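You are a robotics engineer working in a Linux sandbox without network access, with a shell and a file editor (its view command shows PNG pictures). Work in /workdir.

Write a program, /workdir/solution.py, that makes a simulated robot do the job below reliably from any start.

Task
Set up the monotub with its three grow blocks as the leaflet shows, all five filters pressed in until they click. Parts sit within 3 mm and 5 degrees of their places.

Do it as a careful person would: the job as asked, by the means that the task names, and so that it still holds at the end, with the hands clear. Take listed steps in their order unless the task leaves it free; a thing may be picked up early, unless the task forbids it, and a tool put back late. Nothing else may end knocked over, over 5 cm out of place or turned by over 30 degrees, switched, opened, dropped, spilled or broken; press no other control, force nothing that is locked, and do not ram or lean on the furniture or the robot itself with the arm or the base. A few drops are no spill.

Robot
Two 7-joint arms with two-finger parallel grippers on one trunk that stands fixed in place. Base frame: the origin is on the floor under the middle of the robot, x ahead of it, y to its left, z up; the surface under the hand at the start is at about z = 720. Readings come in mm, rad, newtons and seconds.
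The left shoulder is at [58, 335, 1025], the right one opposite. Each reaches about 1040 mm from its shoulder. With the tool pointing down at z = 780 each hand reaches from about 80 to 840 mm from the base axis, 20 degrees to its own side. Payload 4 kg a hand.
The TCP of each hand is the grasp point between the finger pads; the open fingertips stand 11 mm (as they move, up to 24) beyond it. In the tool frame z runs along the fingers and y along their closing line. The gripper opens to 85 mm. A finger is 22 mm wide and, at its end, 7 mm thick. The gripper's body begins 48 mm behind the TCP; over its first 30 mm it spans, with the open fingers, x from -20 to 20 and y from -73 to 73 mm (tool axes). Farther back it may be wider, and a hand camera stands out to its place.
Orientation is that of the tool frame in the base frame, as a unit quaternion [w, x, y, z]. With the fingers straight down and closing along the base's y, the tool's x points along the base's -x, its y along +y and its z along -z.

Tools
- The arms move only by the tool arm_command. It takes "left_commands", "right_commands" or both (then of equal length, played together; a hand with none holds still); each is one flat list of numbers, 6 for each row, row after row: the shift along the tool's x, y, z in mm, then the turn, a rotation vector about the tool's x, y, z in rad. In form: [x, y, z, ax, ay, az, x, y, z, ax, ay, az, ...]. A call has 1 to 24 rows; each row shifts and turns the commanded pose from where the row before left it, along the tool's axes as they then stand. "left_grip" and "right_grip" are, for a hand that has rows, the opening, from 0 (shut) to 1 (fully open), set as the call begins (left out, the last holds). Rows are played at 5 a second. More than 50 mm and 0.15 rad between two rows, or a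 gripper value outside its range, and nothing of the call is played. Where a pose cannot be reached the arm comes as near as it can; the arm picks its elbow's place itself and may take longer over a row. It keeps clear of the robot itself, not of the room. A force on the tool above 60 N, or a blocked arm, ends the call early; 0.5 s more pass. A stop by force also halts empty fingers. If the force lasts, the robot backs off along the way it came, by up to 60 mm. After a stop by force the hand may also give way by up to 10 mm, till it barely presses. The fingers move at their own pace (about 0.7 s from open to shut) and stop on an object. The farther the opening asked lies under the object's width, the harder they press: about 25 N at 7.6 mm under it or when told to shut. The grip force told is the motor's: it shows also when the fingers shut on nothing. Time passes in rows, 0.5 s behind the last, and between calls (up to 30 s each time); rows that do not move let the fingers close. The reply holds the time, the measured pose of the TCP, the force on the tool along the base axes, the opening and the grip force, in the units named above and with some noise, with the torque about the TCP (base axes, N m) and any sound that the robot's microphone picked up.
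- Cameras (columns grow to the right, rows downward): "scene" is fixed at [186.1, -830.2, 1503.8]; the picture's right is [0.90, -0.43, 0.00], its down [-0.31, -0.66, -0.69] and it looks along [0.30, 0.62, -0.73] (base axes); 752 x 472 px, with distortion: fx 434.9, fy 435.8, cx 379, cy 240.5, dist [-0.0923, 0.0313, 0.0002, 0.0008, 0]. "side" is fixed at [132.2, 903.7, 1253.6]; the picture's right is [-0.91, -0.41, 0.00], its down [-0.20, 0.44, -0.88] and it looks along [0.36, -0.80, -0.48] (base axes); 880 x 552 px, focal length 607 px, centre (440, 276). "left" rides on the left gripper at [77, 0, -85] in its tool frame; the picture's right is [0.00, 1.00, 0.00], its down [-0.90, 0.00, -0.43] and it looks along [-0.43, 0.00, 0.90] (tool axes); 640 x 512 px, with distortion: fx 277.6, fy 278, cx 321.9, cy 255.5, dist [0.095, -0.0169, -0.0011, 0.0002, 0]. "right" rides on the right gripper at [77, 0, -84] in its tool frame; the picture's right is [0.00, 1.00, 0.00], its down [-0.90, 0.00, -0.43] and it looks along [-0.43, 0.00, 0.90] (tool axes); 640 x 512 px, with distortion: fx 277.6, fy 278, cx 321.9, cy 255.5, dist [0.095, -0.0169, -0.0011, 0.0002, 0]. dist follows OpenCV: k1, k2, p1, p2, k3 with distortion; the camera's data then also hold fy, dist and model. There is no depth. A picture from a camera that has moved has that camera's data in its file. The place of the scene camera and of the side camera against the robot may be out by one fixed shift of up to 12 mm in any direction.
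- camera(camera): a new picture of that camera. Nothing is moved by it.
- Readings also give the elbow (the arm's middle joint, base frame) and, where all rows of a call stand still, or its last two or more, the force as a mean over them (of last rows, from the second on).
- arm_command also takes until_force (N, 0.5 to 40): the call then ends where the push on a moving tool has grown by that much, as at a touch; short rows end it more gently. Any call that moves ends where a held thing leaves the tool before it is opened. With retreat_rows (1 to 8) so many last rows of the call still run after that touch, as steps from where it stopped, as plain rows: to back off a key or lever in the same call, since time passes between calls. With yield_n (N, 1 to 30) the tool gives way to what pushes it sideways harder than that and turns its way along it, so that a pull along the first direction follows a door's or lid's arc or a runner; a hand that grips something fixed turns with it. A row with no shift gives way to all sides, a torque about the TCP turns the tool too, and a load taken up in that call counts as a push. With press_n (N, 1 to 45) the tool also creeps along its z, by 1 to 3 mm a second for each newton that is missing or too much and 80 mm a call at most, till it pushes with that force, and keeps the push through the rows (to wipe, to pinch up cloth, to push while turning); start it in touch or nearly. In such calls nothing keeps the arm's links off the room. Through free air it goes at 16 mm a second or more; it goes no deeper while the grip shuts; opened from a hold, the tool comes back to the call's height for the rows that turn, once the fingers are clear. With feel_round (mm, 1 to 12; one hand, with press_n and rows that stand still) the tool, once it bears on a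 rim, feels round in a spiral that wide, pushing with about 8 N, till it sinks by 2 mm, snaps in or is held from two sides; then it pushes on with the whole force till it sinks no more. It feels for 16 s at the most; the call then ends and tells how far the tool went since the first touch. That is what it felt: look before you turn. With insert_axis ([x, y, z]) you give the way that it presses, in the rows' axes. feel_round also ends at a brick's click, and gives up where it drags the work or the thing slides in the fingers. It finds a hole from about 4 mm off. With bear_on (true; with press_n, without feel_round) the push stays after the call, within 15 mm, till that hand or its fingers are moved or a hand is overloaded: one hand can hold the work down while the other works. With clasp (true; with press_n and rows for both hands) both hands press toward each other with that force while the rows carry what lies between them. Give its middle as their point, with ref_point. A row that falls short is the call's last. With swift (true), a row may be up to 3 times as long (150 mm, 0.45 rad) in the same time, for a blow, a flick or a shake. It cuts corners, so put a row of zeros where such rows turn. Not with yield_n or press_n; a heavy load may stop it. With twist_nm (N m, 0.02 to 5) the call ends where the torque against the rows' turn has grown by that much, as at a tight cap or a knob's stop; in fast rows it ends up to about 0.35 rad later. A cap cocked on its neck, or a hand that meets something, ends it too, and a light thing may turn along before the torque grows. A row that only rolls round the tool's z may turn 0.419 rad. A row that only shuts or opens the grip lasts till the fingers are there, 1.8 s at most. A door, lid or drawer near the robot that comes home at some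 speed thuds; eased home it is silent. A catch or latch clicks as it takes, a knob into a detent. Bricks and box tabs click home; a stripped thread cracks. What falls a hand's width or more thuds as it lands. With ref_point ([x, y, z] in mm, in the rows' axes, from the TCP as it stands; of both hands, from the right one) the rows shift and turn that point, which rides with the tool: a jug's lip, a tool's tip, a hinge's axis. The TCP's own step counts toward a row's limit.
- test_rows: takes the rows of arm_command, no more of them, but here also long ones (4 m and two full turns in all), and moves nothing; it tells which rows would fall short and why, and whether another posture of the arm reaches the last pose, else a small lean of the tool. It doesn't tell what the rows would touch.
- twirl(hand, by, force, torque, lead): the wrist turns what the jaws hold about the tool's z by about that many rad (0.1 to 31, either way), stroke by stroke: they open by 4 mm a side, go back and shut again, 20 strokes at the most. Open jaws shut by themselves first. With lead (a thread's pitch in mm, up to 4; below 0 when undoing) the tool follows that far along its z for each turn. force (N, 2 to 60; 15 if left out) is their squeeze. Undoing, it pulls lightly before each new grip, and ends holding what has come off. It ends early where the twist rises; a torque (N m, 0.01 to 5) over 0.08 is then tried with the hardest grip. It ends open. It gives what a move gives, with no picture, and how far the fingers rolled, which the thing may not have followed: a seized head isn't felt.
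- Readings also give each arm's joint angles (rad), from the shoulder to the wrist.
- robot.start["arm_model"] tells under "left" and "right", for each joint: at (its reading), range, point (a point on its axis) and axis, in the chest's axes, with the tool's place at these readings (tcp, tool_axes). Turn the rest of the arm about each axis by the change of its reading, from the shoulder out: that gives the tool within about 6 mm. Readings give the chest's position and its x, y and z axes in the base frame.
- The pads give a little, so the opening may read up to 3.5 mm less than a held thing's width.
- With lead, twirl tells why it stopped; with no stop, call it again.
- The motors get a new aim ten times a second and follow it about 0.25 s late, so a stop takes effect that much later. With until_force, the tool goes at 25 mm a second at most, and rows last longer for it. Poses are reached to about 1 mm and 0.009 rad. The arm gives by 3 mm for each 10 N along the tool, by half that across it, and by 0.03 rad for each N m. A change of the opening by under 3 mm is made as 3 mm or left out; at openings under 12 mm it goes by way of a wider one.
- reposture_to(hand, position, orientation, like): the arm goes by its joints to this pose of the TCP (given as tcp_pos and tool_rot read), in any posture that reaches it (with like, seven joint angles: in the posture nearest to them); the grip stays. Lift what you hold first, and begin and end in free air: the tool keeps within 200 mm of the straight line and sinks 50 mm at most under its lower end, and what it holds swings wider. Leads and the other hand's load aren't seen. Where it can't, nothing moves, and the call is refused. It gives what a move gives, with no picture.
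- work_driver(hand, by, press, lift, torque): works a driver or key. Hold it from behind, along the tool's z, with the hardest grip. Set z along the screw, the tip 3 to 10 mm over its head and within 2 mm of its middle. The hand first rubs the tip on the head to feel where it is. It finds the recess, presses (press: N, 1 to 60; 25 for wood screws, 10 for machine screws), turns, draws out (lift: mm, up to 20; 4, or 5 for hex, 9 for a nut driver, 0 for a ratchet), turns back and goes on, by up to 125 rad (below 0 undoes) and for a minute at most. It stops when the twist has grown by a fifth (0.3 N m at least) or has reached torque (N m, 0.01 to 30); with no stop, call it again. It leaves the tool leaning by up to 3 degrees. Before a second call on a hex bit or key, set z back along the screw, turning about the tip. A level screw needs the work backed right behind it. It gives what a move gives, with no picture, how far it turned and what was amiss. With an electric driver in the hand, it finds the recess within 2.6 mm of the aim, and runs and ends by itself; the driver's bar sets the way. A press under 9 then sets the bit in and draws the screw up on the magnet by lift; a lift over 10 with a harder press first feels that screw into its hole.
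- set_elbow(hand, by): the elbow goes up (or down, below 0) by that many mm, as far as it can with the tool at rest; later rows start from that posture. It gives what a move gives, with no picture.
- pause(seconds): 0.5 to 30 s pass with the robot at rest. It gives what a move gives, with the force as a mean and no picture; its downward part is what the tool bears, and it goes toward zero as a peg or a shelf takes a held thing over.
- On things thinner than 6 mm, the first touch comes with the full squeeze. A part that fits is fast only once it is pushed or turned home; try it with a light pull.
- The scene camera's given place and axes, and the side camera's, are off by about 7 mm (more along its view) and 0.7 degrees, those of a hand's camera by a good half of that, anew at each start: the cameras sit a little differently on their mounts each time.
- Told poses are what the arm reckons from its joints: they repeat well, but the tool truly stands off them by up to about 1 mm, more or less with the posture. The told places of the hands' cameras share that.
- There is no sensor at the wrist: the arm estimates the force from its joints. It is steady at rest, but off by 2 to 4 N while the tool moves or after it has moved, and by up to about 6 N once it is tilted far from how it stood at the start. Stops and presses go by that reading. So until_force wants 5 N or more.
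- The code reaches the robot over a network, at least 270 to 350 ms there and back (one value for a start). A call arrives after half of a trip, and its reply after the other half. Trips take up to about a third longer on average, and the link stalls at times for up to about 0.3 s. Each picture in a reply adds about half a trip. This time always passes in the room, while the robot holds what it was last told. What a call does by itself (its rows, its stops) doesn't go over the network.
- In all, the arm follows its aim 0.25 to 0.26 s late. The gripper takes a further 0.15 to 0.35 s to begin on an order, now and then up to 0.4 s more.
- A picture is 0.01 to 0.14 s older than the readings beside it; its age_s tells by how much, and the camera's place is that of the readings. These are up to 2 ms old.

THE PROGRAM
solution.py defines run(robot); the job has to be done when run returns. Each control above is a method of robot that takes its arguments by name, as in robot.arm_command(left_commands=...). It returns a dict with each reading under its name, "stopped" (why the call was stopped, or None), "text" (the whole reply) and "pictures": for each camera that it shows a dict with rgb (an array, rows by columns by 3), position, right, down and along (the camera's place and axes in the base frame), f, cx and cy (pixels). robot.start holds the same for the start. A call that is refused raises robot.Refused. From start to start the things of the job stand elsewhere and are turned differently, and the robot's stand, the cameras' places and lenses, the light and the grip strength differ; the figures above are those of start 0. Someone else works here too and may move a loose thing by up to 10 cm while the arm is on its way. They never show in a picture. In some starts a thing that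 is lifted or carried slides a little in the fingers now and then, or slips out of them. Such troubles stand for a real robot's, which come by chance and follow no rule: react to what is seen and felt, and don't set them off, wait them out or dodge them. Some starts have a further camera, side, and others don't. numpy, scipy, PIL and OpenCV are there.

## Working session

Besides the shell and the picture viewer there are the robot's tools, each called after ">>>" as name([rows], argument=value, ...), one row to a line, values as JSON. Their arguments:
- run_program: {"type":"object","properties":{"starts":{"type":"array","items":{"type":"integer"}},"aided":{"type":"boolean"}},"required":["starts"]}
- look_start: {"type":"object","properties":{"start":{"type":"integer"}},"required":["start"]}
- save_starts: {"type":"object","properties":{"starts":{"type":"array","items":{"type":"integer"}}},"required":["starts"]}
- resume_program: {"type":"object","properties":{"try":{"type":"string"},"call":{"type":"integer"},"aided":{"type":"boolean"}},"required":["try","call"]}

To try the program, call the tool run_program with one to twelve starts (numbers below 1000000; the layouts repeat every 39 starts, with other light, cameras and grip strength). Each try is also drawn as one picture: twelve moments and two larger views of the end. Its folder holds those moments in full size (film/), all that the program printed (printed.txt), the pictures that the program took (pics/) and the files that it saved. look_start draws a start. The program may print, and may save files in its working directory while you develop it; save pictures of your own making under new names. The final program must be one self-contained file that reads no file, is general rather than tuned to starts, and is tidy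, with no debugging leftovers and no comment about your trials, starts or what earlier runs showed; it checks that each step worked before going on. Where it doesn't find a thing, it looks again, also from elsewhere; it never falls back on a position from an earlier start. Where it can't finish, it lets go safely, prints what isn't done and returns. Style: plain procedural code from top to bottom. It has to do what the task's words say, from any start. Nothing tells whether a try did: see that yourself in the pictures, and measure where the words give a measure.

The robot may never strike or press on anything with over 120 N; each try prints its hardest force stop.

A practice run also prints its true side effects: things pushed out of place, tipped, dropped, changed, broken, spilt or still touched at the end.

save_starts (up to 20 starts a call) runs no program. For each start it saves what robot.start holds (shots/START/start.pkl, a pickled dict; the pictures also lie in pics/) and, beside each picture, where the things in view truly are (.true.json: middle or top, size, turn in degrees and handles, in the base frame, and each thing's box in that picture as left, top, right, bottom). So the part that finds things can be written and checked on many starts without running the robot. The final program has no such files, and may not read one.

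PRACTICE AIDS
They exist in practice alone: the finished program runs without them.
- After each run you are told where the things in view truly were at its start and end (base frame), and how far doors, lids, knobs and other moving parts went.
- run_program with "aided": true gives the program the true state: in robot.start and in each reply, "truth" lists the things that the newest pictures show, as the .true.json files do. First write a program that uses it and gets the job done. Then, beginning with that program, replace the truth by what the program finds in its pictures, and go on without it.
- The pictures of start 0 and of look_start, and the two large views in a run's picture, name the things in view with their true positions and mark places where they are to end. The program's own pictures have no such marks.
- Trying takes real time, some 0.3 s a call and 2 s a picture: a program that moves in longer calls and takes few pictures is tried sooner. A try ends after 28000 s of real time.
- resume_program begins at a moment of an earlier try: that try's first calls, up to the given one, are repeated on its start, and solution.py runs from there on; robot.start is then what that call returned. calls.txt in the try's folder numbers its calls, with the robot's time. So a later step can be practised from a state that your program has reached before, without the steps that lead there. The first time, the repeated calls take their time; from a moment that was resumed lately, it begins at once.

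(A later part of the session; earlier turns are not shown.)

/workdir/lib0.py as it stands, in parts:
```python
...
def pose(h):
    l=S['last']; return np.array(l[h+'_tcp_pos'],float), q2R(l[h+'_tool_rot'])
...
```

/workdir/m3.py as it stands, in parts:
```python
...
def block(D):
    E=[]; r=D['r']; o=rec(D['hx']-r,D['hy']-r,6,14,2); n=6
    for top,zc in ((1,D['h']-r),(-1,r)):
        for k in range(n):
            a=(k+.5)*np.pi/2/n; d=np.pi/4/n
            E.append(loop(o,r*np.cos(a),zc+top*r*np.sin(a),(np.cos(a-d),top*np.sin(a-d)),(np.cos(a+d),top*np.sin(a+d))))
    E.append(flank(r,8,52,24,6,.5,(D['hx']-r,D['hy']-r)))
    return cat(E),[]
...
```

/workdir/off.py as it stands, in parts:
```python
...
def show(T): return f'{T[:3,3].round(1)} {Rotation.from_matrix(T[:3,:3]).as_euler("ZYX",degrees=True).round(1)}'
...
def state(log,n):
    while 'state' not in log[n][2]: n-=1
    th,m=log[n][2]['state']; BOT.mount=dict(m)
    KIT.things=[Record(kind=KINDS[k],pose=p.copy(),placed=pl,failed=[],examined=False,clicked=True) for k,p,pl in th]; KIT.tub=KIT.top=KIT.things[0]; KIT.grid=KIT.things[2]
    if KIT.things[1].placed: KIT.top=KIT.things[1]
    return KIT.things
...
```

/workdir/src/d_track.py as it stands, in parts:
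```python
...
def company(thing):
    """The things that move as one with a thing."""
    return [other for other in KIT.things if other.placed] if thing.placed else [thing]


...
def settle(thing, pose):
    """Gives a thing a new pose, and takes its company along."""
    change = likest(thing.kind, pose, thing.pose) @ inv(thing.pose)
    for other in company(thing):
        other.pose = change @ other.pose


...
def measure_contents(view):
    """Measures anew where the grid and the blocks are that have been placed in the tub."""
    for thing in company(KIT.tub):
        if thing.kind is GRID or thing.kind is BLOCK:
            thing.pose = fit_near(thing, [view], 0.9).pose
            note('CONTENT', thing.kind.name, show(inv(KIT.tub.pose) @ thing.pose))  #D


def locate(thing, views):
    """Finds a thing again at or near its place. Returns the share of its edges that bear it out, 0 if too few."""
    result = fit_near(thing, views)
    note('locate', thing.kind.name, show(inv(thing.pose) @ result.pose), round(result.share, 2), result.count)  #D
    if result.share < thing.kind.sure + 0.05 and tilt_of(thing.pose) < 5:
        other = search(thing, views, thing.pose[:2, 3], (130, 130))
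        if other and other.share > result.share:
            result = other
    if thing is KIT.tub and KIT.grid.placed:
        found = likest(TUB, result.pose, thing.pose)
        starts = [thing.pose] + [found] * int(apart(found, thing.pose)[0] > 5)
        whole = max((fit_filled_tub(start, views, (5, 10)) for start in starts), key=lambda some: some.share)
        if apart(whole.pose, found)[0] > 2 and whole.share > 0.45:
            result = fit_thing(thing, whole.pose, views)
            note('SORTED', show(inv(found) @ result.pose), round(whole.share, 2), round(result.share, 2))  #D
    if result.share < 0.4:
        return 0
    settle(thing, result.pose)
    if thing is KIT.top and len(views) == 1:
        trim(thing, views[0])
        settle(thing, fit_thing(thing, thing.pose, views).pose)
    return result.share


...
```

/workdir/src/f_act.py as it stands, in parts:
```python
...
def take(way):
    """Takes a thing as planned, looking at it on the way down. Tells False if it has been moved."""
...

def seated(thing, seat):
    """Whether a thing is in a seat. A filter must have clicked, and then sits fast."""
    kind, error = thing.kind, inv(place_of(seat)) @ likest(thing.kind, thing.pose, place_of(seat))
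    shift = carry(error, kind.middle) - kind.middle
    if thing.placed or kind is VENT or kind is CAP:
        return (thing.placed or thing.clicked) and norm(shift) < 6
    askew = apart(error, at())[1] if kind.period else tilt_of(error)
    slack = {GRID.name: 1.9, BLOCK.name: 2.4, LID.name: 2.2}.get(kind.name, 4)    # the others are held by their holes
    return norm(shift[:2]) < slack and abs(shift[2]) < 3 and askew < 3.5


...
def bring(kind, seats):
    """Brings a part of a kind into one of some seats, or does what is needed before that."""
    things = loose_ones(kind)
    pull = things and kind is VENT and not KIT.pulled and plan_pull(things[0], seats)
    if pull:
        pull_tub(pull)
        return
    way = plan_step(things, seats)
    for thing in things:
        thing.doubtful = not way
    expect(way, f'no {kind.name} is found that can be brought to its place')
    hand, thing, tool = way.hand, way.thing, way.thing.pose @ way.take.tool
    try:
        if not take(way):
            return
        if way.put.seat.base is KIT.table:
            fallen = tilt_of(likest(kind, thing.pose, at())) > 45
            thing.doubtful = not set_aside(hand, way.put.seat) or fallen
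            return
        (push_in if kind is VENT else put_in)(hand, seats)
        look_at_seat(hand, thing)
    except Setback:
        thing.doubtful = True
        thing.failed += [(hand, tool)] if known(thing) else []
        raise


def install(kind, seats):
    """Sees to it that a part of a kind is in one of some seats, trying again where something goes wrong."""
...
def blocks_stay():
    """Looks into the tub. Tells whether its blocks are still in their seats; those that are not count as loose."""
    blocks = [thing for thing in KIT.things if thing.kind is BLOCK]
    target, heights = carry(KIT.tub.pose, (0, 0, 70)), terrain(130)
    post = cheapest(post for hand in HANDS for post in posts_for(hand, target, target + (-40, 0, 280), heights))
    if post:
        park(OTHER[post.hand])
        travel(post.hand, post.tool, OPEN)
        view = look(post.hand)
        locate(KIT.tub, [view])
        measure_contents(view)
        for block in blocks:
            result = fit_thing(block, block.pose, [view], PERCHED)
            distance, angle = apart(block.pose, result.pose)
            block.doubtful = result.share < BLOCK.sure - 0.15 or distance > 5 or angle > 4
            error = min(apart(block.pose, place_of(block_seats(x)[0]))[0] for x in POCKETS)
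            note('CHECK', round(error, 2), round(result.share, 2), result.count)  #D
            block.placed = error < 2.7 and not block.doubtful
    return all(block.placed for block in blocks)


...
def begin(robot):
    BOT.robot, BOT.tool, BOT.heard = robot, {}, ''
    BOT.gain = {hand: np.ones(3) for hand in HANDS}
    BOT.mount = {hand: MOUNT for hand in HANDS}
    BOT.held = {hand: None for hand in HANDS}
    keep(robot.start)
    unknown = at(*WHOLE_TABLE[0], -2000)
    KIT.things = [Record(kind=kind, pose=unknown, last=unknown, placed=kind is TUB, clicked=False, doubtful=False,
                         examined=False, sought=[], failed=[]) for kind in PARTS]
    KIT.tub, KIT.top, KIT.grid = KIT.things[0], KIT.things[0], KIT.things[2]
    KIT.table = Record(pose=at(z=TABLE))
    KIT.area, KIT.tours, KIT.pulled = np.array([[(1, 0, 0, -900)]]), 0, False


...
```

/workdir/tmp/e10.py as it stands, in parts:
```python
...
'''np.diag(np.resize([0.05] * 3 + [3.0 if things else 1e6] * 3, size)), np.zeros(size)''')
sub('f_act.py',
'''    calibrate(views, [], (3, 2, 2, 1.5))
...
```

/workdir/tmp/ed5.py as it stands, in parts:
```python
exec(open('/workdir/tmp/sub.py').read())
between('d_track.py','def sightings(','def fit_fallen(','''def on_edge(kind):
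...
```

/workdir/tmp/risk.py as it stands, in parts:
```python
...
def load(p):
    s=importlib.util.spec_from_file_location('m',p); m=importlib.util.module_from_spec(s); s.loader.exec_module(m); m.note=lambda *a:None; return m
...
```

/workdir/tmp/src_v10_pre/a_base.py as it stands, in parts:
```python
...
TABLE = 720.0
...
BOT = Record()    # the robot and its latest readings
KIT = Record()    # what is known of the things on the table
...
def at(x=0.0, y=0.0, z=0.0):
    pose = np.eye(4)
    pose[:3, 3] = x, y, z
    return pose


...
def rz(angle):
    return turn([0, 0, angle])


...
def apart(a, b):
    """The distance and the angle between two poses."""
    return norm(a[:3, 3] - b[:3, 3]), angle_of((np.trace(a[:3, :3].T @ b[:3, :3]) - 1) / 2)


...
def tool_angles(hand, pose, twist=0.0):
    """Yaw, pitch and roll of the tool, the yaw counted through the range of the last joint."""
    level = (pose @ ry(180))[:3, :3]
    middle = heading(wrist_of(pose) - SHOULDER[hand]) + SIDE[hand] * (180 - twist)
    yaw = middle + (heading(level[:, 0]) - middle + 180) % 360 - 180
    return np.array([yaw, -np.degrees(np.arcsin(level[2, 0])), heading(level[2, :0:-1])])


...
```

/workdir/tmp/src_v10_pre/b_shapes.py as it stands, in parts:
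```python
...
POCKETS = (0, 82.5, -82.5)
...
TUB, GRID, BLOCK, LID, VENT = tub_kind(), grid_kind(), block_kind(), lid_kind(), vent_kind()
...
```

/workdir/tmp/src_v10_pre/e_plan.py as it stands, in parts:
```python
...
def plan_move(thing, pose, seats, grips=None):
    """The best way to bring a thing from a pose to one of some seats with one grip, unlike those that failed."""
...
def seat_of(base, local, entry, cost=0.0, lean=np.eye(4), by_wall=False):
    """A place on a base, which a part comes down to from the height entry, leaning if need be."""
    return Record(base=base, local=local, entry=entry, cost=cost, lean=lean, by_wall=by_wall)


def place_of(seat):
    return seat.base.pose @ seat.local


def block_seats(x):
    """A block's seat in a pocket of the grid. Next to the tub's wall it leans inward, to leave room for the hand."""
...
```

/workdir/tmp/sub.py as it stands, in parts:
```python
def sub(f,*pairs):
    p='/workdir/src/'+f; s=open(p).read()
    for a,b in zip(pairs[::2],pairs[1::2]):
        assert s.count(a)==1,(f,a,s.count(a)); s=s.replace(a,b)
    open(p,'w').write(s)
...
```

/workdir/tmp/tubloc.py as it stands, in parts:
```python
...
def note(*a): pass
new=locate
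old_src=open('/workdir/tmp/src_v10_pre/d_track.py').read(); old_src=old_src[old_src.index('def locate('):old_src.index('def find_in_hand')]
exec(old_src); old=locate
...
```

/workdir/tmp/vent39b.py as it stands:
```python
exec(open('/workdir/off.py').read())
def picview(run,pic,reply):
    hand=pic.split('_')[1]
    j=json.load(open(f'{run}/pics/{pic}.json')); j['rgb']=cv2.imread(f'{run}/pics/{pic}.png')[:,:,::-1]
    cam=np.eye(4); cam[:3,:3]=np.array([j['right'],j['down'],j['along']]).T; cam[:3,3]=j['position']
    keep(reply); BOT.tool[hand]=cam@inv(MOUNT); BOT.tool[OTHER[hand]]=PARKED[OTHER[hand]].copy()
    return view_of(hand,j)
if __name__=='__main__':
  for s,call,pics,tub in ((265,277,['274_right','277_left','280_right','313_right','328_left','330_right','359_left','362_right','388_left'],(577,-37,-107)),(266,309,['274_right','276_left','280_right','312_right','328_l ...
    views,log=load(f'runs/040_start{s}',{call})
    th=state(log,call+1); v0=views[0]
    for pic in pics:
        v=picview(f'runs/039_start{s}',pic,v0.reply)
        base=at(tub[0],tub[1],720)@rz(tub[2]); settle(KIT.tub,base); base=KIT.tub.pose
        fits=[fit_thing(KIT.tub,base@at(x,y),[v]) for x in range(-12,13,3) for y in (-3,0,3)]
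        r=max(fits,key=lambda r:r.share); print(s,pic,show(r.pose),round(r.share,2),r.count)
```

```bash
cd /workdir && export OPENBLAS_NUM_THREADS=1 && sed -n '/^def block_seats/,/^def /p;/^def seat_of/,/^def /p;/^def parting/,/^def /p' src/e_plan.py; sed -n '/^def grid_kind/,/^def lid_kind/p' src/b_shapes.py; python3 tmp/judge.py 'runs/03[0-38]_*' 'runs/040_*' | grep -o "B[0-9.]*" | cut -c2- | sort -n | awk '{a[NR]=$1} END{print NR, a[int(NR*.5)], a[int(NR*.9)], a[int(NR*.97)], a[NR-2], a[NR-1], a[NR]}';  python3 tmp/judge.py 'runs/03[0-38]_*' 'runs/040_*' | grep -o "G[0-9.]*" | cut -c2- | sort -n | tr '\n' ' '; grep -h CHECK runs/03[0-38]*/log.txt runs/040*/log.txt | awk '{print $4}' | sort -n | tail -12 | tr '\n' ' '
```

```text
def parting(pose, tool, opening):
    """Where a tool that has set a block down leaning goes once it is open: so far outward that its
    inner fingertip has pushed the block, which slips inward as it comes upright, back to its pose."""
    local = inv(pose) @ tool
    side = np.sign(local[0, 2])
    tips = carry(local, [(x, y * opening / 2, fingertip(opening)) for x in (-11, 11) for y in (-1, 1)])
    return pose @ at(side * (-27.6 - np.sort(side * tips[:, 0])[1])) @ local


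def plan_put(hand, thing, seats, grip, width):
def seat_of(base, local, entry, cost=0.0, lean=np.eye(4), by_wall=False):
    """A place on a base, which a part comes down to from the height entry, leaning if need be."""
    return Record(base=base, local=local, entry=entry, cost=cost, lean=lean, by_wall=by_wall)


def place_of(seat):
def block_seats(x):
    """A block's seat in a pocket of the grid. Next to the tub's wall it leans inward, to leave room for the hand."""
    local, side = halfway(at(x, 0, 12), inv(KIT.tub.pose) @ KIT.grid.pose @ at(x, 0, 8)), np.sign(x)
    if not side:
        return [seat_of(KIT.tub, local, 125)]
    return [seat_of(KIT.tub, local, 125, lean / 3, at(1.5 * side) @ about((-24 * side, 0, 4), ry(-lean * side)), True)
            for lean in range(6, 12)]


def vent_seats(vent):
def grid_kind():
    edges = profile(rectangle(138.1, 93.1, 3, 7), [(-9, 1.1), (0, 1.1), (0, 5), (-1.2, 7.2), (-9, 7.2)])
    for x in POCKETS:
        edges += [moved_edges(at(x), loop(rectangle(34.5, 72.1, 6, 12), grow, 19.1, TOP)) for grow in (0, -2.2)]
    for x in (-41.4, 41.4):
        edges += [moved_edges(at(x), loop(rectangle(3, 25, 2, 5), 0, 38.5, TOP, OUTER))]
    return kind_of('drain grid', 180, edges,
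                   [box(137, 92, 0, 8)] + [box(3, 25, 7, 40, (x, 0)) for x in (-41.4, 41.4)],
                   [('dark', [7], slab(137, 92))], 0.53)


def block_kind():
    arc = [(4 * x, 4 * z) for x, z in spokes(20, 0.5)[:5]]
    corners = [(-9, 0)] + [(x, 4 - z) for x, z in arc[::-1]] + [(x, 55.5 + z) for x, z in arc] + [(-9, 59.5)]
    edges = profile(rectangle(23.5, 61, 1, 6), corners) + [flanks(4, 7, 53, 20, (23.5, 61))]
    return kind_of('grow block', 180, edges, [box(27.5, 65, 0, 59.5)], [('cream', [8, 52], slab(27.5, 65))], 0.72)


def lid_kind():
185 0.7 1.7 2.2 2.5 2.9 3.0
0.0 0.0 0.0 0.0 0.0 0.0 1.0 1.0 1.0 1.0 1.0 1.0 1.0 1.0 1.0 1.0 1.0 1.0 1.0 1.0 1.0 1.0 1.0 1.0 1.0 1.0 1.0 1.0 1.0 1.4 1.4 1.4 1.4 1.4 1.4 1.4 1.4 1.4 1.4 2.0 2.0 2.0 2.0 2.2 2.2 1.3 1.33 1.35 1.36 1.4 1.4 1.4 1.41 1.54 1.55 1.67 1.71 
```

```bash
cd /workdir && export OPENBLAS_NUM_THREADS=1 && python3 - <<'EOF'
exec(open('/workdir/tmp/sub.py').read())
sub('d_track.py','''            note('SORTED', show(inv(found) @ result.pose), round(whole.share, 2), round(result.share, 2))  #D
''','''            note('SORTED', show(inv(found) @ result.pose), round(whole.share, 2), round(result.share, 2))  #D
        result.share = min(result.share, whole.share + 0.2)
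''')
EOF
cat > tmp/blk.py <<'EOF'
import re,glob,numpy as np,sys
rows=[]
for d in sorted(sum([glob.glob(a) for a in sys.argv[1:]],[])):
    L=open(d+'/log.txt').read().split('\n')
    idx=[i for i,l in enumerate(L) if ' CHECK ' in l]
    if not idx: continue
    C=[l for l in L[:idx[-1]] if ' CONTENT ' in l][-4:]
    P=[[float(x) for x in re.findall(r'-?\d+\.\d',l.split('(')[1])] for l in C]
    g=P[0]; a=np.radians((g[5]+90)%180-90)
    for b in P[1:]:
        x=82.5*round(b[0]/82.5)
        et=np.array([b[0]-x,b[1]]); eg=et-np.array([g[0],g[1]+x*a])
        rows.append((np.linalg.norm(et).round(2),np.linalg.norm(eg).round(2),x,et.round(1),np.array(g[:2]),d[5:]))
rows.sort(key=lambda r:-max(r[:2]))
for r in rows[:10]: print(*r)
E=np.array([r[:2] for r in rows]); print(len(E),np.percentile(E,[50,90,97],axis=0).T)
S=np.array([[r[3][0]*np.sign(r[2]),r[3][1]] for r in rows if r[2]]); print('side blocks',S.mean(0),S.std(0))
S=np.array([r[3] for r in rows if not r[2]]); print('middle',S.mean(0),S.std(0))
S=np.array([r[4] for r in rows if not r[2]]); print('grid',S.mean(0),S.std(0))
EOF
python3 tmp/blk.py 'runs/03[0-38]_*' 'runs/040_*'; python3 tmp/judge.py 'runs/03[0-38]_*' 'runs/040_*' | grep "B2.[3-9]\|B3"; python3 - <<'EOF'
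import json,glob,os
for f in sorted(glob.glob('/workdir/runs/039_start262/pics/*.json')):
    j=json.load(open(f)); p=j['position']
    if abs(p[0]-540)<70 and abs(p[1])<70 and p[2]>1000: print(os.path.basename(f)[:-5],[round(v) for v in p],end='; ')
EOF
```

```text
0.73 2.34 82.5 [-0.2  0.7] [-2.5  0.4] 033_start243
2.26 0.67 82.5 [ 1.6 -1.6] [ 1.  -1.6] 032_start239
2.15 1.49 0.0 [-1.9  1. ] [-1.4 -0.4] 032_start235
1.26 2.11 82.5 [ 1.2 -0.4] [-0.9 -0.6] 031_start222
2.08 0.91 0.0 [1.7 1.2] [0.8 1.3] 033_start241
0.71 2.05 -82.5 [-0.7 -0.1] [0.8 1.3] 033_start241
1.91 0.83 -82.5 [ 1.4 -1.3] [ 1.  -1.6] 040_start262
1.82 0.71 0.0 [-1.8  0.3] [-2.5  0.4] 033_start243
1.81 0.92 82.5 [-1.8  0.2] [-0.9  0.4] 031_start228
1.39 1.8 -82.5 [ 0.5 -1.3] [0.7 0.2] 038_start257
135 [[0.82   1.616  1.8198]
 [0.76   1.466  1.7798]]
side blocks [ 0.07666667 -0.18222222] [0.72526623 0.67520824]
middle [-0.22444444 -0.11111111] [0.81952711 0.61543922]
grid [-0.17333333 -0.11555556] [0.82203001 0.71831765]
032_start239 takes 15 rises 4 stops 1 | G2.0 B1.4 B3.0 B1.4 V1.9 V0.6 V1.6 V1.2 L1.0 N0.5 H0.7 F1.0 C1.0
038_start252 takes 15 rises 4 stops 0 | G1.0 B2.5 B1.0 B0.7 V0.5 V1.1 V1.4 V1.5 L1.0 N1.1 H0.4 F1.0 C1.0
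040_start262 takes 15 rises 3 stops 0 | G2.0 B2.9 B1.3 B2.0 V0.7 V0.6 V0.8 V1.0 L1.0 N0.8 H1.2 F1.4 C1.4
397_left [524, 5, 1069]; 486_right [560, -1, 1009]; 494_right [557, -1, 1037]; 505_right [557, -2, 1025]; 532_right [559, -1, 1052]; 
```

```bash
cd /workdir && export OPENBLAS_NUM_THREADS=1 && grep "CHECK\|CONTENT\|LEVEL \(drain\|grow\)\|lowered" runs/040_start262/log.txt | head -30 | cut -c1-120; cat > tmp/b262.py <<'EOF'
exec(open('/workdir/tmp/vent39b.py').read().split("if __name__")[0])
call=int([l for l in open('runs/040_start262/log.txt') if ' CHECK ' in l][0].split()[0])
views,log=load('runs/040_start262',{call}); th=state(log,call+1); v0=views[0]
v=picview('runs/039_start262','397_left',v0.reply)
settle(KIT.tub,at(562.25,5.5,720)@rz(-117.86)); locate(KIT.tub,[v]); print(show(KIT.tub.pose)); measure_contents(v)
for t in company(KIT.tub):
    if t.kind in(GRID,) or t.kind is BLOCK: print(show(t.pose))
EOF
sed -i 's/t.kind in(GRID,)/t.kind is GRID/' tmp/b262.py; python3 tmp/b262.py
```

```text
38 t112 lowered (-0.3 -0.6 0.7 | 0.1 0.1 0.3) [-0.1  0.7 -0.4]
42 t118 LEVEL drain grid (0.5 -1.5 -0.0 | -0.0 -0.0 0.3) 0.84 322
68 t172 lowered (-0.0 -0.3 0.3 | -0.2 0.2 -0.0) [ 1.1 -0.2 -0.9]
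72 t177 CONTENT drain grid (0.8 -1.3 4.0 | -0.0 -0.0 0.3)
72 t177 LEVEL grow block (0.1 -0.6 0.0 | -0.0 -0.0 0.0) 0.94 66
93 t221 lowered (-0.0 0.1 0.9 | -0.0 -0.1 0.1) [ 0.9  1.4 -1.6]
101 t233 CONTENT drain grid (0.7 -1.4 4.0 | -0.0 -0.0 0.4)
101 t233 CONTENT grow block (0.2 -1.5 12.0 | -0.0 -0.0 0.2)
101 t233 LEVEL grow block (0.0 -0.6 0.0 | -0.0 -0.0 0.4) 0.94 66
120 t275 lowered (-0.4 0.2 0.6 | 0.3 0.2 -0.1) [1.1 0.8 1. ]
128 t287 CONTENT drain grid (1.0 -1.2 4.0 | -0.0 -0.0 0.2)
128 t287 CONTENT grow block (82.6 -0.9 12.0 | -0.0 0.0 -0.0)
128 t287 CONTENT grow block (0.3 -1.5 12.0 | -0.0 -0.0 0.2)
128 t287 LEVEL grow block (1.0 -0.5 0.0 | -0.0 0.0 -0.3) 0.94 66
314 t646 CONTENT drain grid (1.0 -1.6 4.0 | -0.0 -0.0 0.3)
314 t646 CONTENT grow block (-81.1 -1.3 12.0 | -0.0 0.0 0.1)
314 t646 CONTENT grow block (83.0 -0.6 12.0 | -0.0 -0.0 0.6)
314 t646 CONTENT grow block (0.3 -1.2 12.0 | -0.0 -0.0 0.3)
314 t646 CHECK 0.94 0.94 66
314 t646 CHECK 0.04 0.93 66
314 t646 CHECK 0.47 0.93 54
337 t701 lowered (-0.0 -0.1 0.3 | -0.0 0.0 0.3) [-0.1  0.4 -1.8]
360 t747 lowered (-0.5 -0.5 -0.4 | -0.4 0.2 0.2) [0.3 0.3 0. ]
412 t858 lowered (-0.4 0.4 0.5 | 0.2 -0.0 0.1) [-1.  -0.1  1.1]
434 t900 lowered (-0.1 -0.0 0.2 | -0.3 0.2 0.4) [ 0.1 -0.4 -0.5]
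453 t936 lowered (-0.1 -0.0 1.2 | 0.0 -0.0 0.2) [ 0.8 -0.1  1.9]
locate tub [-0.6 -0.3 -0. ] [ 0.1  0.  -0. ] 0.8 403
trim left -0.02 0.81 403
[562.2   4.8 720. ] [62.2  0.  -0. ]
CONTENT drain grid [ 0.4 -1.6  4. ] [-0. -0. -0.]
CONTENT grow block [-82.9  -2.4  12. ] [-0.2  0.  -0. ]
CONTENT grow block [83.6 -1.7 12. ] [ 0.1 -0.  -0. ]
CONTENT grow block [-0.5 -1.1 12. ] [ 0.3 -0.  -0. ]
[563.8   4.4 724. ] [62.2 -0.  -0. ]
[525.7 -69.6 732. ] [62.1  0.  -0. ]
[602.7  78.  732. ] [62.3  0.  -0. ]
[563.    3.9 732. ] [62.5  0.  -0. ]
```

```bash
cd /workdir && export OPENBLAS_NUM_THREADS=1 && cat src/e_plan.py
```

```text
# ---------------------------------------------------------------- planning
# Each way of doing a thing has a cost, which is infinite where it cannot be done.
# A grip is a pose of the tool on a part, with the part's width between the pads.

def grips_of(width, tips, spot, yaws, pitches, rolls=(0,)):
    """The grips from above that put the fingertips at a height.

    With rolls the part may be taken askew, to reach farther: it comes straight as the fingers shut.
    """
    grips = []
    for yaw, pitch in product(yaws, pitches):
        tip, back = at(*spot, tips + 11 * abs(np.sin(np.radians(pitch)))), at(z=-fingertip(width))
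        takes = [((roll / 5) ** 2, raised(tip, abs(roll) / 7) @ pointing(yaw, pitch, roll) @ back) for roll in rolls]
        grips.append(Record(cost=(pitch / 15) ** 2, width=width, tool=tip @ pointing(yaw, pitch) @ back, takes=takes))
    return grips


def grid_grips():
    """The grips on a tab of the grid. The more the tool leans, the farther it grips from the wall it leans to."""
    return [grip for side, pitch in product((1, -1), range(9, 28, 3))
            for grip in grips_of(6, 21.5, (41.4, side * (12 - pitch)), [90 * side], [pitch], range(-24, 25, 4))]


def turning_grips(kind):
    """The grips from all sides, for a part that has fallen over."""
    grips = []
    for cost, width, line, depths in HANDLING[kind.name].pinches:
        for yaw, pitch, depth in product((0, 180), range(0, 360, 15), depths):
            tool = line @ pointing(yaw, pitch) @ at(z=depth - fingertip(width))
            if distances(carry(tool, gripper_skin(width + 8)), kind.solids).min() > 0:
                grips.append(Record(cost=cost + (8 - depth) / 2, width=width, tool=tool, takes=[(0, tool)]))
    return grips


def handling(grips, wider, looser, pinches=()):
    """A part's grips, how much wider than the part the fingers open to take it and to let it go,
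    and its pinches: lines along the y axis of a frame, each with a cost, a width and depths."""
    return Record(grips=grips, wider=wider, looser=looser, pinches=pinches)


def pinch(width, x, z):
    return [(0, width, at(x, 0, z), (8, 2, -3))]


HANDLING = {
    GRID.name: handling(grid_grips(), 24, 16),
    BLOCK.name: handling(grips_of(55, 36, (0, 0), (90,), range(-10, 31, 5), range(-12, 13, 4)), 15, 4.5,
                         [(abs(y) / 4, width, at(0, y, 29.75) @ across, (-8,))
                          for y in (-45, 0, 45) for width, across in ((55, rz(90)), (59.5, rx(90)))]),
    LID.name: handling(grips_of(14, 18.5, (0, 0), (90, -90), range(-15, 41, 5)), 26, 20),
    VENT.name: handling(grips_of(37, 10, (13, 0), (180, 0), range(-15, 16, 5)), 15, 13, pinch(37, 5, 18.5)),
    NOZZLE.name: handling(grips_of(30, 17, (0, 0), (0,), range(-15, 31, 5)), 20, 16, pinch(30, 0, 21)),
    GAUGE.name: handling(grips_of(50, 12.5, (0, 0), (0,), range(-10, 21, 5)), 18, 16, pinch(50, 0, 18.5)),
    FAN.name: handling(grips_of(50, 11, (0, 0), (0,), range(-10, 21, 5)), 18, 16, pinch(50, 0, 12)),
    CAP.name: handling(grips_of(49.5, 7, (0, 0), (0,), range(-10, 21, 5)), 18, 16, pinch(49.5, 0, 11.5))}
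# The leans in which a fallen part may be let go: first those from which it tips upright.
LEANS = {BLOCK.name: (33, 90, 125), VENT.name: (25, 90), NOZZLE.name: (15, 90), GAUGE.name: (50, 75, 90),
         FAN.name: (50, 75, 90), CAP.name: (50, 75, 90)}
TABLETOP = [box(2000, 2000, 0, TABLE + 2)]
PARKED = {hand: at(380, 500 * SIDE[hand], 1020) @ pointing(180) for hand in HANDS}
EXIT = 45    # how far a tool is drawn out from a grip before it goes straight up
NEARLY = 17    # how far before its seat a vent filter is lined up


def strain(hand, *poses):
    """How awkward the worst of these tool poses is for an arm."""
    worst = 0
    for pose in poses:
        tilt, line = angle_of(-pose[2, 2]), wrist_of(pose) - SHOULDER[hand]
        twist = abs((heading(pose[:3, 0]) - heading(line) + 180) % 360 - 180)
        if tilt > 63 or not NEAREST < norm(line) < FARTHEST or twist > 150:
            return np.inf
        forearm, fingers = (heading([way[:2] @ unit(line[:2]), -way[2]])
                            for way in (wrist_of(pose) - elbow_of(hand, pose), pose[:3, 2]))
        excesses = [max(norm(line) - 680, 320 - norm(line)) / 25, (twist - 90) / 30, (tilt - 30) / 4,
                    (abs(fingers - forearm - 57) - 50) / 6]
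        worst = max(worst, np.square(np.maximum(excesses, 0)).sum() + max(-SIDE[hand] * pose[1, 3], 0) / 100)
    return worst


def nearness(points, solids, room, least):
    """The cost of points coming nearer to the solids than room; they must keep a least distance."""
    gap = distances(points, solids).min(initial=1e3)
    return np.inf if gap < least else (max(room - gap, 0) / 2) ** 2


def tightness(tool, opening, solids, room=8, least=1):
    """The cost of the gripper coming nearer to the solids than it should."""
    axis = tool @ np.array([(20, 0, -70, 1), (0, 0, -240, 1)]).T
    solids = solids[(solids @ axis).max(axis=1).min(axis=1, initial=1e3) < 140]
    return nearness(carry(tool, gripper_skin(round(opening))), solids, room, least)


def arm_points(hand, pose):
    """Points along the forearm and the gripper."""
    return np.r_[np.linspace(elbow_of(hand, pose), wrist_of(pose), 8), np.linspace(wrist_of(pose), pose[:3, 3], 8),
                 carry(pose, [(65, 0, -100)])]


def crowding(hand, pose, other):
    """The cost of an arm coming near the other one, whose tool is at the pose other, on its way to a pose."""
    way = [shifted(pose, share * (PARKED[hand] - pose)[:3, 3]) for share in (0, 0.2, 0.4, 0.6)]
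    points = np.concatenate([arm_points(hand, some) for some in way])
    gap = norm(points[:, None] - arm_points(OTHER[hand], other), axis=2).min()
    return np.inf if gap < 125 else (max(220 - gap, 0) / 30) ** 2


def cheapest(ways, further=lambda way: 0):
    """Of ways that have a cost the one that costs least with its further cost added, or None."""
    best = None
    for way in sorted(ways, key=lambda way: way.cost):
        if way.cost >= (best.cost if best else np.inf):
            break
        way.cost += further(way)
        if way.cost < (best.cost if best else np.inf):
            best = way
    return best


def plan_exit(tool, pads, opening, load=np.zeros((0, 3))):
    """The best way to draw a tool and the points of its load out along the pads of a grip, so far that they can go
    straight up. It slants where they lie under something that juts out of the tub."""
    solids = solids_of(company(KIT.tub))

    def further(way):
        return max(tightness(shifted(tool, length * way.outward), opening, some)
                   + nearness(load + length * way.outward, some, 4, -4)
                   for length, some in ((15, solids), (30, solids), (EXIT, shadows(solids))))
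    return cheapest([Record(cost=(slant / 20) ** 2, outward=way_out(pads, slant)) for slant in range(-60, 61, 20)],
                    further)


def plan_take(hand, thing, pose, grip):
    """The best way to take a thing at a pose with a grip. The fingers may just brush a loose neighbour."""
    placed = company(KIT.tub)
    firm, loose = np.r_[solids_of(placed), TABLETOP], solids_of(KIT.things, thing, *placed)
    ways = []
    for like, (cost, tool) in product(thing.kind.likenesses, grip.takes):
        cost += strain(hand, pose @ like @ tool, raised(pose @ like @ tool, 30))
        cost += 100 * (pose @ like @ grip.tool)[2, 1] ** 2
        ways += [Record(cost=cost + more, like=like, tool=like @ tool, opening=grip.width + wider)
                 for more, wider in ((0, HANDLING[thing.kind.name].wider), (6, 6)) if grip.width > 20 or not more]

    def further(way):
        tool = pose @ way.tool
        cost = tightness(tool, way.opening, firm) + tightness(tool, way.opening, loose, least=-4)
        way.exit = cost < np.inf and plan_exit(tool, pose @ way.like @ grip.tool, way.opening,
                                               carry(pose, thing.kind.edges[:, 0]))
        return cost + way.exit.cost if way.exit else np.inf
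    return cheapest(ways, further)


def plan_brace(hand, vent, pusher):
    """The best way for a hand to pinch a wall of the tub while the other pushes at a vent."""
    end = rz(heading(vent[:3, 0]))
    line = (inv(end) @ vent)[1, 3]
    spots = [(-143.5, y, 90, 0) for y in (-45, 0, 45)]
    spots += [(x, y, 0, 4) for x in (-100, -50, 0) for y in (-98.5, 98.5)]
    ways = []
    for x, y, yaw, cost in spots:
        for grip in grips_of(3, 114, (x, y), (yaw, yaw + 180), range(-20, 41, 10)):
            tool = KIT.tub.pose @ end @ grip.tool
            ways.append(Record(cost=cost + grip.cost + ((y - line) / 45) ** 2 + strain(hand, tool, raised(tool, 40)),
                               tool=end @ grip.tool))
    solids = solids_of(KIT.things, KIT.tub)
    return cheapest(ways, lambda way: crowding(hand, KIT.tub.pose @ way.tool, pusher)
                    + tightness(KIT.tub.pose @ way.tool, 25, solids))


def parting(pose, tool, opening):
    """Where a tool that has set a block down leaning goes once it is open: so far outward that its
    inner fingertip has pushed the block, which slips inward as it comes upright, back to its pose."""
    local = inv(pose) @ tool
    side = np.sign(local[0, 2])
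    tips = carry(local, [(x, y * opening / 2, fingertip(opening)) for x in (-11, 11) for y in (-1, 1)])
    return pose @ at(side * (-27.6 - np.sort(side * tips[:, 0])[1])) @ local


def plan_put(hand, thing, seats, grip, width):
    """The best way to bring a thing, with the tool at the pose grip on it, to one of some seats."""
    solids = np.r_[solids_of(KIT.things, thing), TABLETOP]
    ways = []
    for seat, like in product(seats, thing.kind.likenesses):
        local = seat.local @ seat.lean @ like
        tool = seat.base.pose @ local @ grip
        opening = width + max(HANDLING[thing.kind.name].looser, 10 * (seat.base is KIT.table))
        ways.append(Record(cost=seat.cost + strain(hand, tool, raised(tool, seat.entry)),
                           seat=seat, local=local, opening=opening))

    def further(way):
        tool = way.seat.base.pose @ way.local @ grip
        if way.seat.by_wall:
            tool = parting(place_of(way.seat), tool, way.opening)
        cost = tightness(tool, way.opening, solids, 6)
        if thing.kind is VENT and way.seat.base is KIT.tub:
            stretch = norm(wrist_of(shifted(tool, NEARLY * place_of(way.seat)[:3, 0])) - SHOULDER[hand]) - FARTHEST
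            way.brace = stretch < 5 and plan_brace(OTHER[hand], way.seat.local, tool)
            cost += way.brace.cost + (max(stretch + 12, 0) / 4) ** 2 if way.brace else np.inf
        return cost
    return cheapest(ways, further)


def plan_pull(thing, seats):
    """A way to pull the tub a little nearer, if a vent is almost out of reach and nothing lies in the way, or None."""
    shift = -30 * place_of(seats[0])[:3, 0]
    loose = np.concatenate([carry(other.pose, other.kind.edges[:, 0]) for other in loose_ones()])
    if shift[0] > -20 or distances(loose - shift, solids_of([KIT.tub])).min() < 20:
        return None
    for hand, grip in product(HANDS, HANDLING[VENT.name].grips):
        put = plan_put(hand, thing, seats, grip.tool, grip.width)
        if put and put.cost < 18:
            return None
    braces = {hand: plan_brace(hand, seats[0].local, PARKED[OTHER[hand]]) for hand in HANDS}
    return cheapest(Record(cost=way.cost, hand=hand, tool=way.tool, shift=shift) for hand, way in braces.items() if way)


def plan_move(thing, pose, seats, grips=None):
    """The best way to bring a thing from a pose to one of some seats with one grip, unlike those that failed."""
    def further(way):
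        way.take = plan_take(way.hand, thing, pose, way.grip)
        way.put = way.take and plan_put(way.hand, thing, seats, way.grip.tool, way.grip.width)
        if not way.put:
            return np.inf
        likenesses = [apart(tool, pose @ way.take.tool)[1] < 8 for hand, tool in thing.failed if hand == way.hand]
        return way.take.cost + way.put.cost + 4 * len(likenesses) + 8 * sum(likenesses)
    return cheapest([Record(cost=grip.cost, hand=hand, grip=grip, thing=thing)
                     for hand, grip in product(HANDS, grips or HANDLING[thing.kind.name].grips)], further)


def seat_of(base, local, entry, cost=0.0, lean=np.eye(4), by_wall=False):
    """A place on a base, which a part comes down to from the height entry, leaning if need be."""
    return Record(base=base, local=local, entry=entry, cost=cost, lean=lean, by_wall=by_wall)


def place_of(seat):
    return seat.base.pose @ seat.local


def block_seats(x):
    """A block's seat in a pocket of the grid. Next to the tub's wall it leans inward, to leave room for the hand."""
    local, side = halfway(at(x, 0, 12), inv(KIT.tub.pose) @ KIT.grid.pose @ at(x, 0, 8)), np.sign(x)
    if not side:
        return [seat_of(KIT.tub, local, 125)]
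    return [seat_of(KIT.tub, local, 125, lean / 3, at(1.5 * side) @ about((-24 * side, 0, 4), ry(-lean * side)), True)
            for lean in range(6, 12)]


def vent_seats(vent):
    """A filter's seat, also with the filter rolled about its stem, which lets the arm lean sideways."""
    return [seat_of(KIT.tub, vent, 40, 2 * abs(roll), about(VENT.middle, rx(roll))) for roll in (0, -20, 20)]


def free_seats(thing, attitude=np.eye(4), lift=0):
    """Seats for a thing on the bare table among the other things, those handy for both arms first.

    A round part on its edge is kept well inside, and so turned that it would roll along the table.
    """
    solids = solids_of(KIT.things, thing)
    points = carry(attitude, thing.kind.edges[:, 0] - thing.kind.middle)
    lean = at(z=lift - points[:, 2].min()) @ attitude @ at(*-thing.kind.middle)
    body = np.concatenate([points[::3] * (share, share, 0) + 2 * UP for share in (1, 0.7, 0.4)])
    upright = tilt_of(attitude) < 1
    rolls = not upright and not thing.kind.period
    places = product(range(340, 781, 40), range(-600, 601, 40))
    for x, y in sorted(places, key=lambda place: np.hypot(place[0] - 58, abs(place[1]) + 335)):
        for yaw in range(0, max(thing.kind.period, 1) if upright else 360, 30):
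            points = carry(at(x, y, TABLE) @ rz(yaw), body)
            if distances(points, KIT.area).max() < -50 * rolls and distances(points, solids).min() > 35 - 15 * upright:
                cost = np.hypot(x - 58, abs(y) + 335) / 50 + 30 * rolls * (rz(yaw) @ attitude)[1, 2] ** 2
                yield seat_of(KIT.table, at(x, y) @ rz(yaw), 15, cost, lean)


def resting_seats(thing, count, lifts=(0,)):
    """Free seats for each attitude in turn: upright, so far over that it tips upright, on a side, upside down."""
    attitudes = [at()] + [ry(side * lean) for lean in LEANS.get(thing.kind.name, ()) for side in (1, -1)]
    attitudes += [rx(90), rx(-90), ry(180)] if thing.kind.name in LEANS else []
    return (list(islice(free_seats(thing, attitude, lift), count)) for attitude, lift in product(attitudes, lifts))


def plan_relay(thing, seats):
    """A way to a free seat from which the thing can be brought on, or None."""
    ways = []
    for seat in islice(free_seats(thing), 150):
        way = plan_move(thing, thing.pose, [seat])
        onward = way and plan_move(thing, place_of(seat), seats)
        if onward:
            way.cost += onward.cost
            ways.append(way)
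        if len(ways) == 5:
            break
    return cheapest(ways)


def plan_turn(thing):
    """A way to set a fallen thing down as nearly upright as can be, or at least in a handier place, or None."""
    grips = [grip for grip in turning_grips(thing.kind)
             if any(plan_take(hand, thing, thing.pose, grip) for hand in HANDS)]
    ways = (plan_move(thing, thing.pose, seats, grips) for seats in resting_seats(thing, 100) if grips)
    return next(filter(None, ways), None)


def plan_step(things, seats):
    """The best way to bring one of some things to a seat, or else a step nearer to it."""
    ways = [plan_move(thing, thing.pose, seats) for thing in things]
    way = cheapest(filter(None, ways), lambda way: apart(way.thing.pose, place_of(way.put.seat))[0] / 30)
    for thing in things:
        way = way or (tilt_of(thing.pose) < 45 and plan_relay(thing, seats)) or plan_turn(thing)
    return way


def cells_of(points):
    return np.int32(np.clip(points[:, :2] / 10 + (0, 100), 0, 199))


def terrain(floor, *but):
    """The heights of what stands on the table, widened by a margin, in cells of 10 mm.

    Behind the kit, where the leaflet leans, they rise as well.
    """
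    behind = KIT.area[0, KIT.area[0, :, 0] > 0.3]
    beyond = (np.mgrid[0:2000:10, -1000:1000:10].transpose(1, 2, 0) @ behind[:, :2].T + behind[:, 3]).max(axis=2)
    heights = np.float32(TABLE + np.clip(1.4 * (beyond - 40), floor, 270))
    for thing in KIT.things:
        if not any(thing is other for other in but):
            points = carry(thing.pose, thing.kind.edges[:, 0])
            outline = cv2.convexHull(cells_of(points)[:, ::-1].copy())
            heights = np.maximum(heights, cv2.fillConvexPoly(0 * heights, outline, points[:, 2].max()))
    return cv2.dilate(heights, np.ones((7, 7)))


def headroom(heights, points):
    """How far the points stand above the terrain, less a margin."""
    return (points[:, 2] - heights[tuple(cells_of(points).T)]).min() - 22


def plan_detour(hand, pose, step):
    """A path that brings the held thing to a pose, round small things that it would knock away if it fell."""
    thing, direct = BOT.held[hand], path_through(hand, [pose], step)
    small = np.reshape([other.pose[:2, 3] for other in loose_ones(VENT, NOZZLE, GAUGE, FAN, CAP)
                        if other is not thing], (-1, 2))
    aside = unit(np.cross(UP, (pose - direct[0])[:3, 3]))

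    def vias(share):
        return [via for via in (shifted(direct[int(share * len(direct))], k * aside) for k in range(-240, 241, 30))
                if strain(hand, via, raised(via, (pose - via)[2, 3])) < 12
                and distances(via[None, :3, 3], KIT.area)[0] < -60]

    def risk(tool):
        held = tool @ inv(thing.grip)
        beside = np.insert(small, 2, carry(held, thing.kind.middle)[2], axis=1)
        return 1 + 15 * np.clip((55 - distances(beside, moved_solids(held, thing.kind.solids))) / 40, 0, 1).sum()
    routes = [()] + [(via,) for via in vias(0.5)] + list(product(vias(0.1), vias(0.7)))
    return min((path_through(hand, [*some, pose], step) for some in routes), key=lambda path: sum(map(risk, path)))


def posts_for(hand, target, place, heights):
    """The ways for a hand to have its camera at or above a place, with a target well in view."""
    posts = []
    for yaw, pitch in product(range(0, 360, 30), range(-30, 46, 15)):
        tool = viewpoint(place, yaw, pitch)
        tool = raised(tool, max(-headroom(heights, carry(tool, gripper_skin(OPEN)[::7])), 0))
        x, y, z = unit(carry(inv(tool @ MOUNT), target))
        if z > 0.85 and y < 0.1:
            posts.append(Record(cost=strain(hand, tool) + (x / 0.2) ** 2 + (y / 0.2 + 0.5) ** 2, hand=hand, tool=tool))
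    return posts
```

```bash
cd /workdir && export OPENBLAS_NUM_THREADS=1 && cat > tmp/retake.py <<'EOF'
exec(open('/workdir/off.py').read())
for d in ['runs/040_start262','runs/040_start265','runs/040_start266','runs/038_start250','runs/038_start251']:
    call=int([l for l in open(d+'/log.txt') if ' CHECK ' in l][0].split()[0])
    views,log=load(d,{call})
    for x in POCKETS:
        th=state(log,call+1); KIT.table=Record(pose=at(z=TABLE)); KIT.area=np.array([[(1,0,0,-900)]])
        b=min([t for t in th if t.kind is BLOCK],key=lambda t:apart(t.pose,KIT.tub.pose@at(x,0,12))[0])
        b.placed=False; b.pose=b.pose@at(0,2.5)
        t0=time.time(); w=plan_move(b,b.pose,block_seats(x))
        print(d[5:],x,w and (round(w.cost,1),w.hand,tool_angles(w.hand,b.pose@w.take.tool).round(),w.take.opening),round(time.time()-t0,1))
EOF
python3 tmp/retake.py; for d in runs/02[7-9]_* runs/03[0-38]_*; do awk -v d=$d '/LEVEL grow/{n++} END{if(n>3) print d, n}' $d/log.txt; done
```

```text
040_start262 0 (np.float64(2.3), 'left', array([152.,   0.,  -0.]), 70) 1.4
040_start262 82.5 (np.float64(31.5), 'left', array([153.,   5.,  -8.]), 61) 2.6
040_start262 -82.5 (np.float64(27.3), 'right', array([-208.,    0.,    8.]), 61) 2.9
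040_start265 0 (np.float64(1.6), 'right', array([-198.,    5.,    0.]), 70) 0.7
040_start265 82.5 (np.float64(30.1), 'left', array([162.,   5.,  -8.]), 61) 1.5
040_start265 -82.5 (np.float64(30.2), 'right', array([-197.,    0.,    8.]), 61) 1.9
040_start266 0 (np.float64(0.7), 'right', array([-180.,    0.,    0.]), 70) 0.5
040_start266 82.5 (np.float64(25.9), 'left', array([181.,   0., -12.]), 61) 2.6
040_start266 -82.5 (np.float64(33.8), 'right', array([-180.,    0.,    8.]), 61) 2.2
038_start250 0 (np.float64(2.1), 'right', array([-181.,    0.,    0.]), 70) 0.8
038_start250 82.5 (np.float64(29.1), 'left', array([180.,  20., -12.]), 70) 2.3
038_start250 -82.5 (np.float64(30.1), 'right', array([-180.,    0.,    8.]), 61) 2.2
038_start251 0 (np.float64(1.3), 'right', array([-186.,    0.,    0.]), 70) 0.7
038_start251 82.5 (np.float64(28.4), 'right', array([-186.,   20.,  -12.]), 70) 2.2
038_start251 -82.5 (np.float64(28.8), 'right', array([-186.,    0.,   12.]), 61) 1.9
```

```bash
cd /workdir && python3 - <<'EOF'
exec(open('/workdir/tmp/sub.py').read())
sub('e_plan.py','''def seat_of(base, local, entry, cost=0.0, lean=np.eye(4), by_wall=False):
    """A place on a base, which a part comes down to from the height entry, leaning if need be."""
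    return Record(base=base, local=local, entry=entry, cost=cost, lean=lean, by_wall=by_wall)
''','''def seat_of(base, local, entry, cost=0.0, lean=np.eye(4), by_wall=False):
    """A place on a base, which a part comes down to from the height entry, leaning if need be."""
    return Record(base=base, local=local, entry=entry, cost=cost, lean=lean, by_wall=by_wall)
''')
sub('f_act.py','''    slack = {GRID.name: 1.9, BLOCK.name: 2.4, LID.name: 2.2}.get(kind.name, 4)    # the others are held by their holes
    return norm(shift[:2]) < slack and abs(shift[2]) < 3 and askew < 3.5
''','''    slack = {GRID.name: 1.9, BLOCK.name: 2.3, LID.name: 2.2}.get(kind.name, 4)    # the others are held by their holes
    miss = max(norm(shift[:2]), off_pocket(thing) if kind is BLOCK else 0)
    return miss < slack + min(0.2 * thing.retries, 0.6) and abs(shift[2]) < 3 and askew < 3.5
''')
sub('f_act.py','''def seated(thing, seat):''','''def off_pocket(block):
    """How far a block is from the middle of a pocket, reckoned from the tub or from the grid, whichever is more."""
    return max(min(norm((block.pose - base.pose @ at(x))[:2, 3]) for x in POCKETS) for base in (KIT.tub, KIT.grid))


def seated(thing, seat):''')
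sub('f_act.py','''            error = min(apart(block.pose, place_of(block_seats(x)[0]))[0] for x in POCKETS)
            note('CHECK', round(error, 2), round(result.share, 2), result.count)  #D
            block.placed = error < 2.7 and not block.doubtful
''','''            note('CHECK', round(off_pocket(block), 2), round(result.share, 2), result.count)  #D
            block.placed = off_pocket(block) < 2.9 and not block.doubtful
''')
sub('f_act.py','''        (push_in if kind is VENT else put_in)(hand, seats)
''','''        thing.retries += 1
        (push_in if kind is VENT else put_in)(hand, seats)
''')
sub('f_act.py','''examined=False, sought=[], failed=[])''','''examined=False, sought=[], failed=[], retries=-1)''')
EOF
sed -i 's/thing.retries += 1/thing.puts += 1/; s/retries=-1/puts=0/; s/slack + min(0.2 \* thing.retries, 0.6)/slack + 0.2 * np.clip(thing.puts - 1, 0, 3)/' src/f_act.py
cat > tmp/exp_off.py <<'EOF'


_aim, _DONE = aim, []
def aim(hand, seats, offset):
    way = _aim(hand, seats, offset)
    thing = BOT.held[hand]
    if thing.kind is BLOCK and not any(t is thing for t in _DONE):
        _DONE.append(thing)
        way.local = at(0, 2.9 * (-1) ** len(_DONE)) @ way.local
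        note('OFFSET')
    return way
def fill_tub():
    install(GRID, [seat_of(KIT.tub, at(z=4), 135)])
    for x in POCKETS:
        install(BLOCK, block_seats(x))
def assemble():
    fill_tub()
    if not blocks_stay():
        fill_tub()
EOF
./build.sh tmp/exp_off.py
```

```text
2089 solution.py
```

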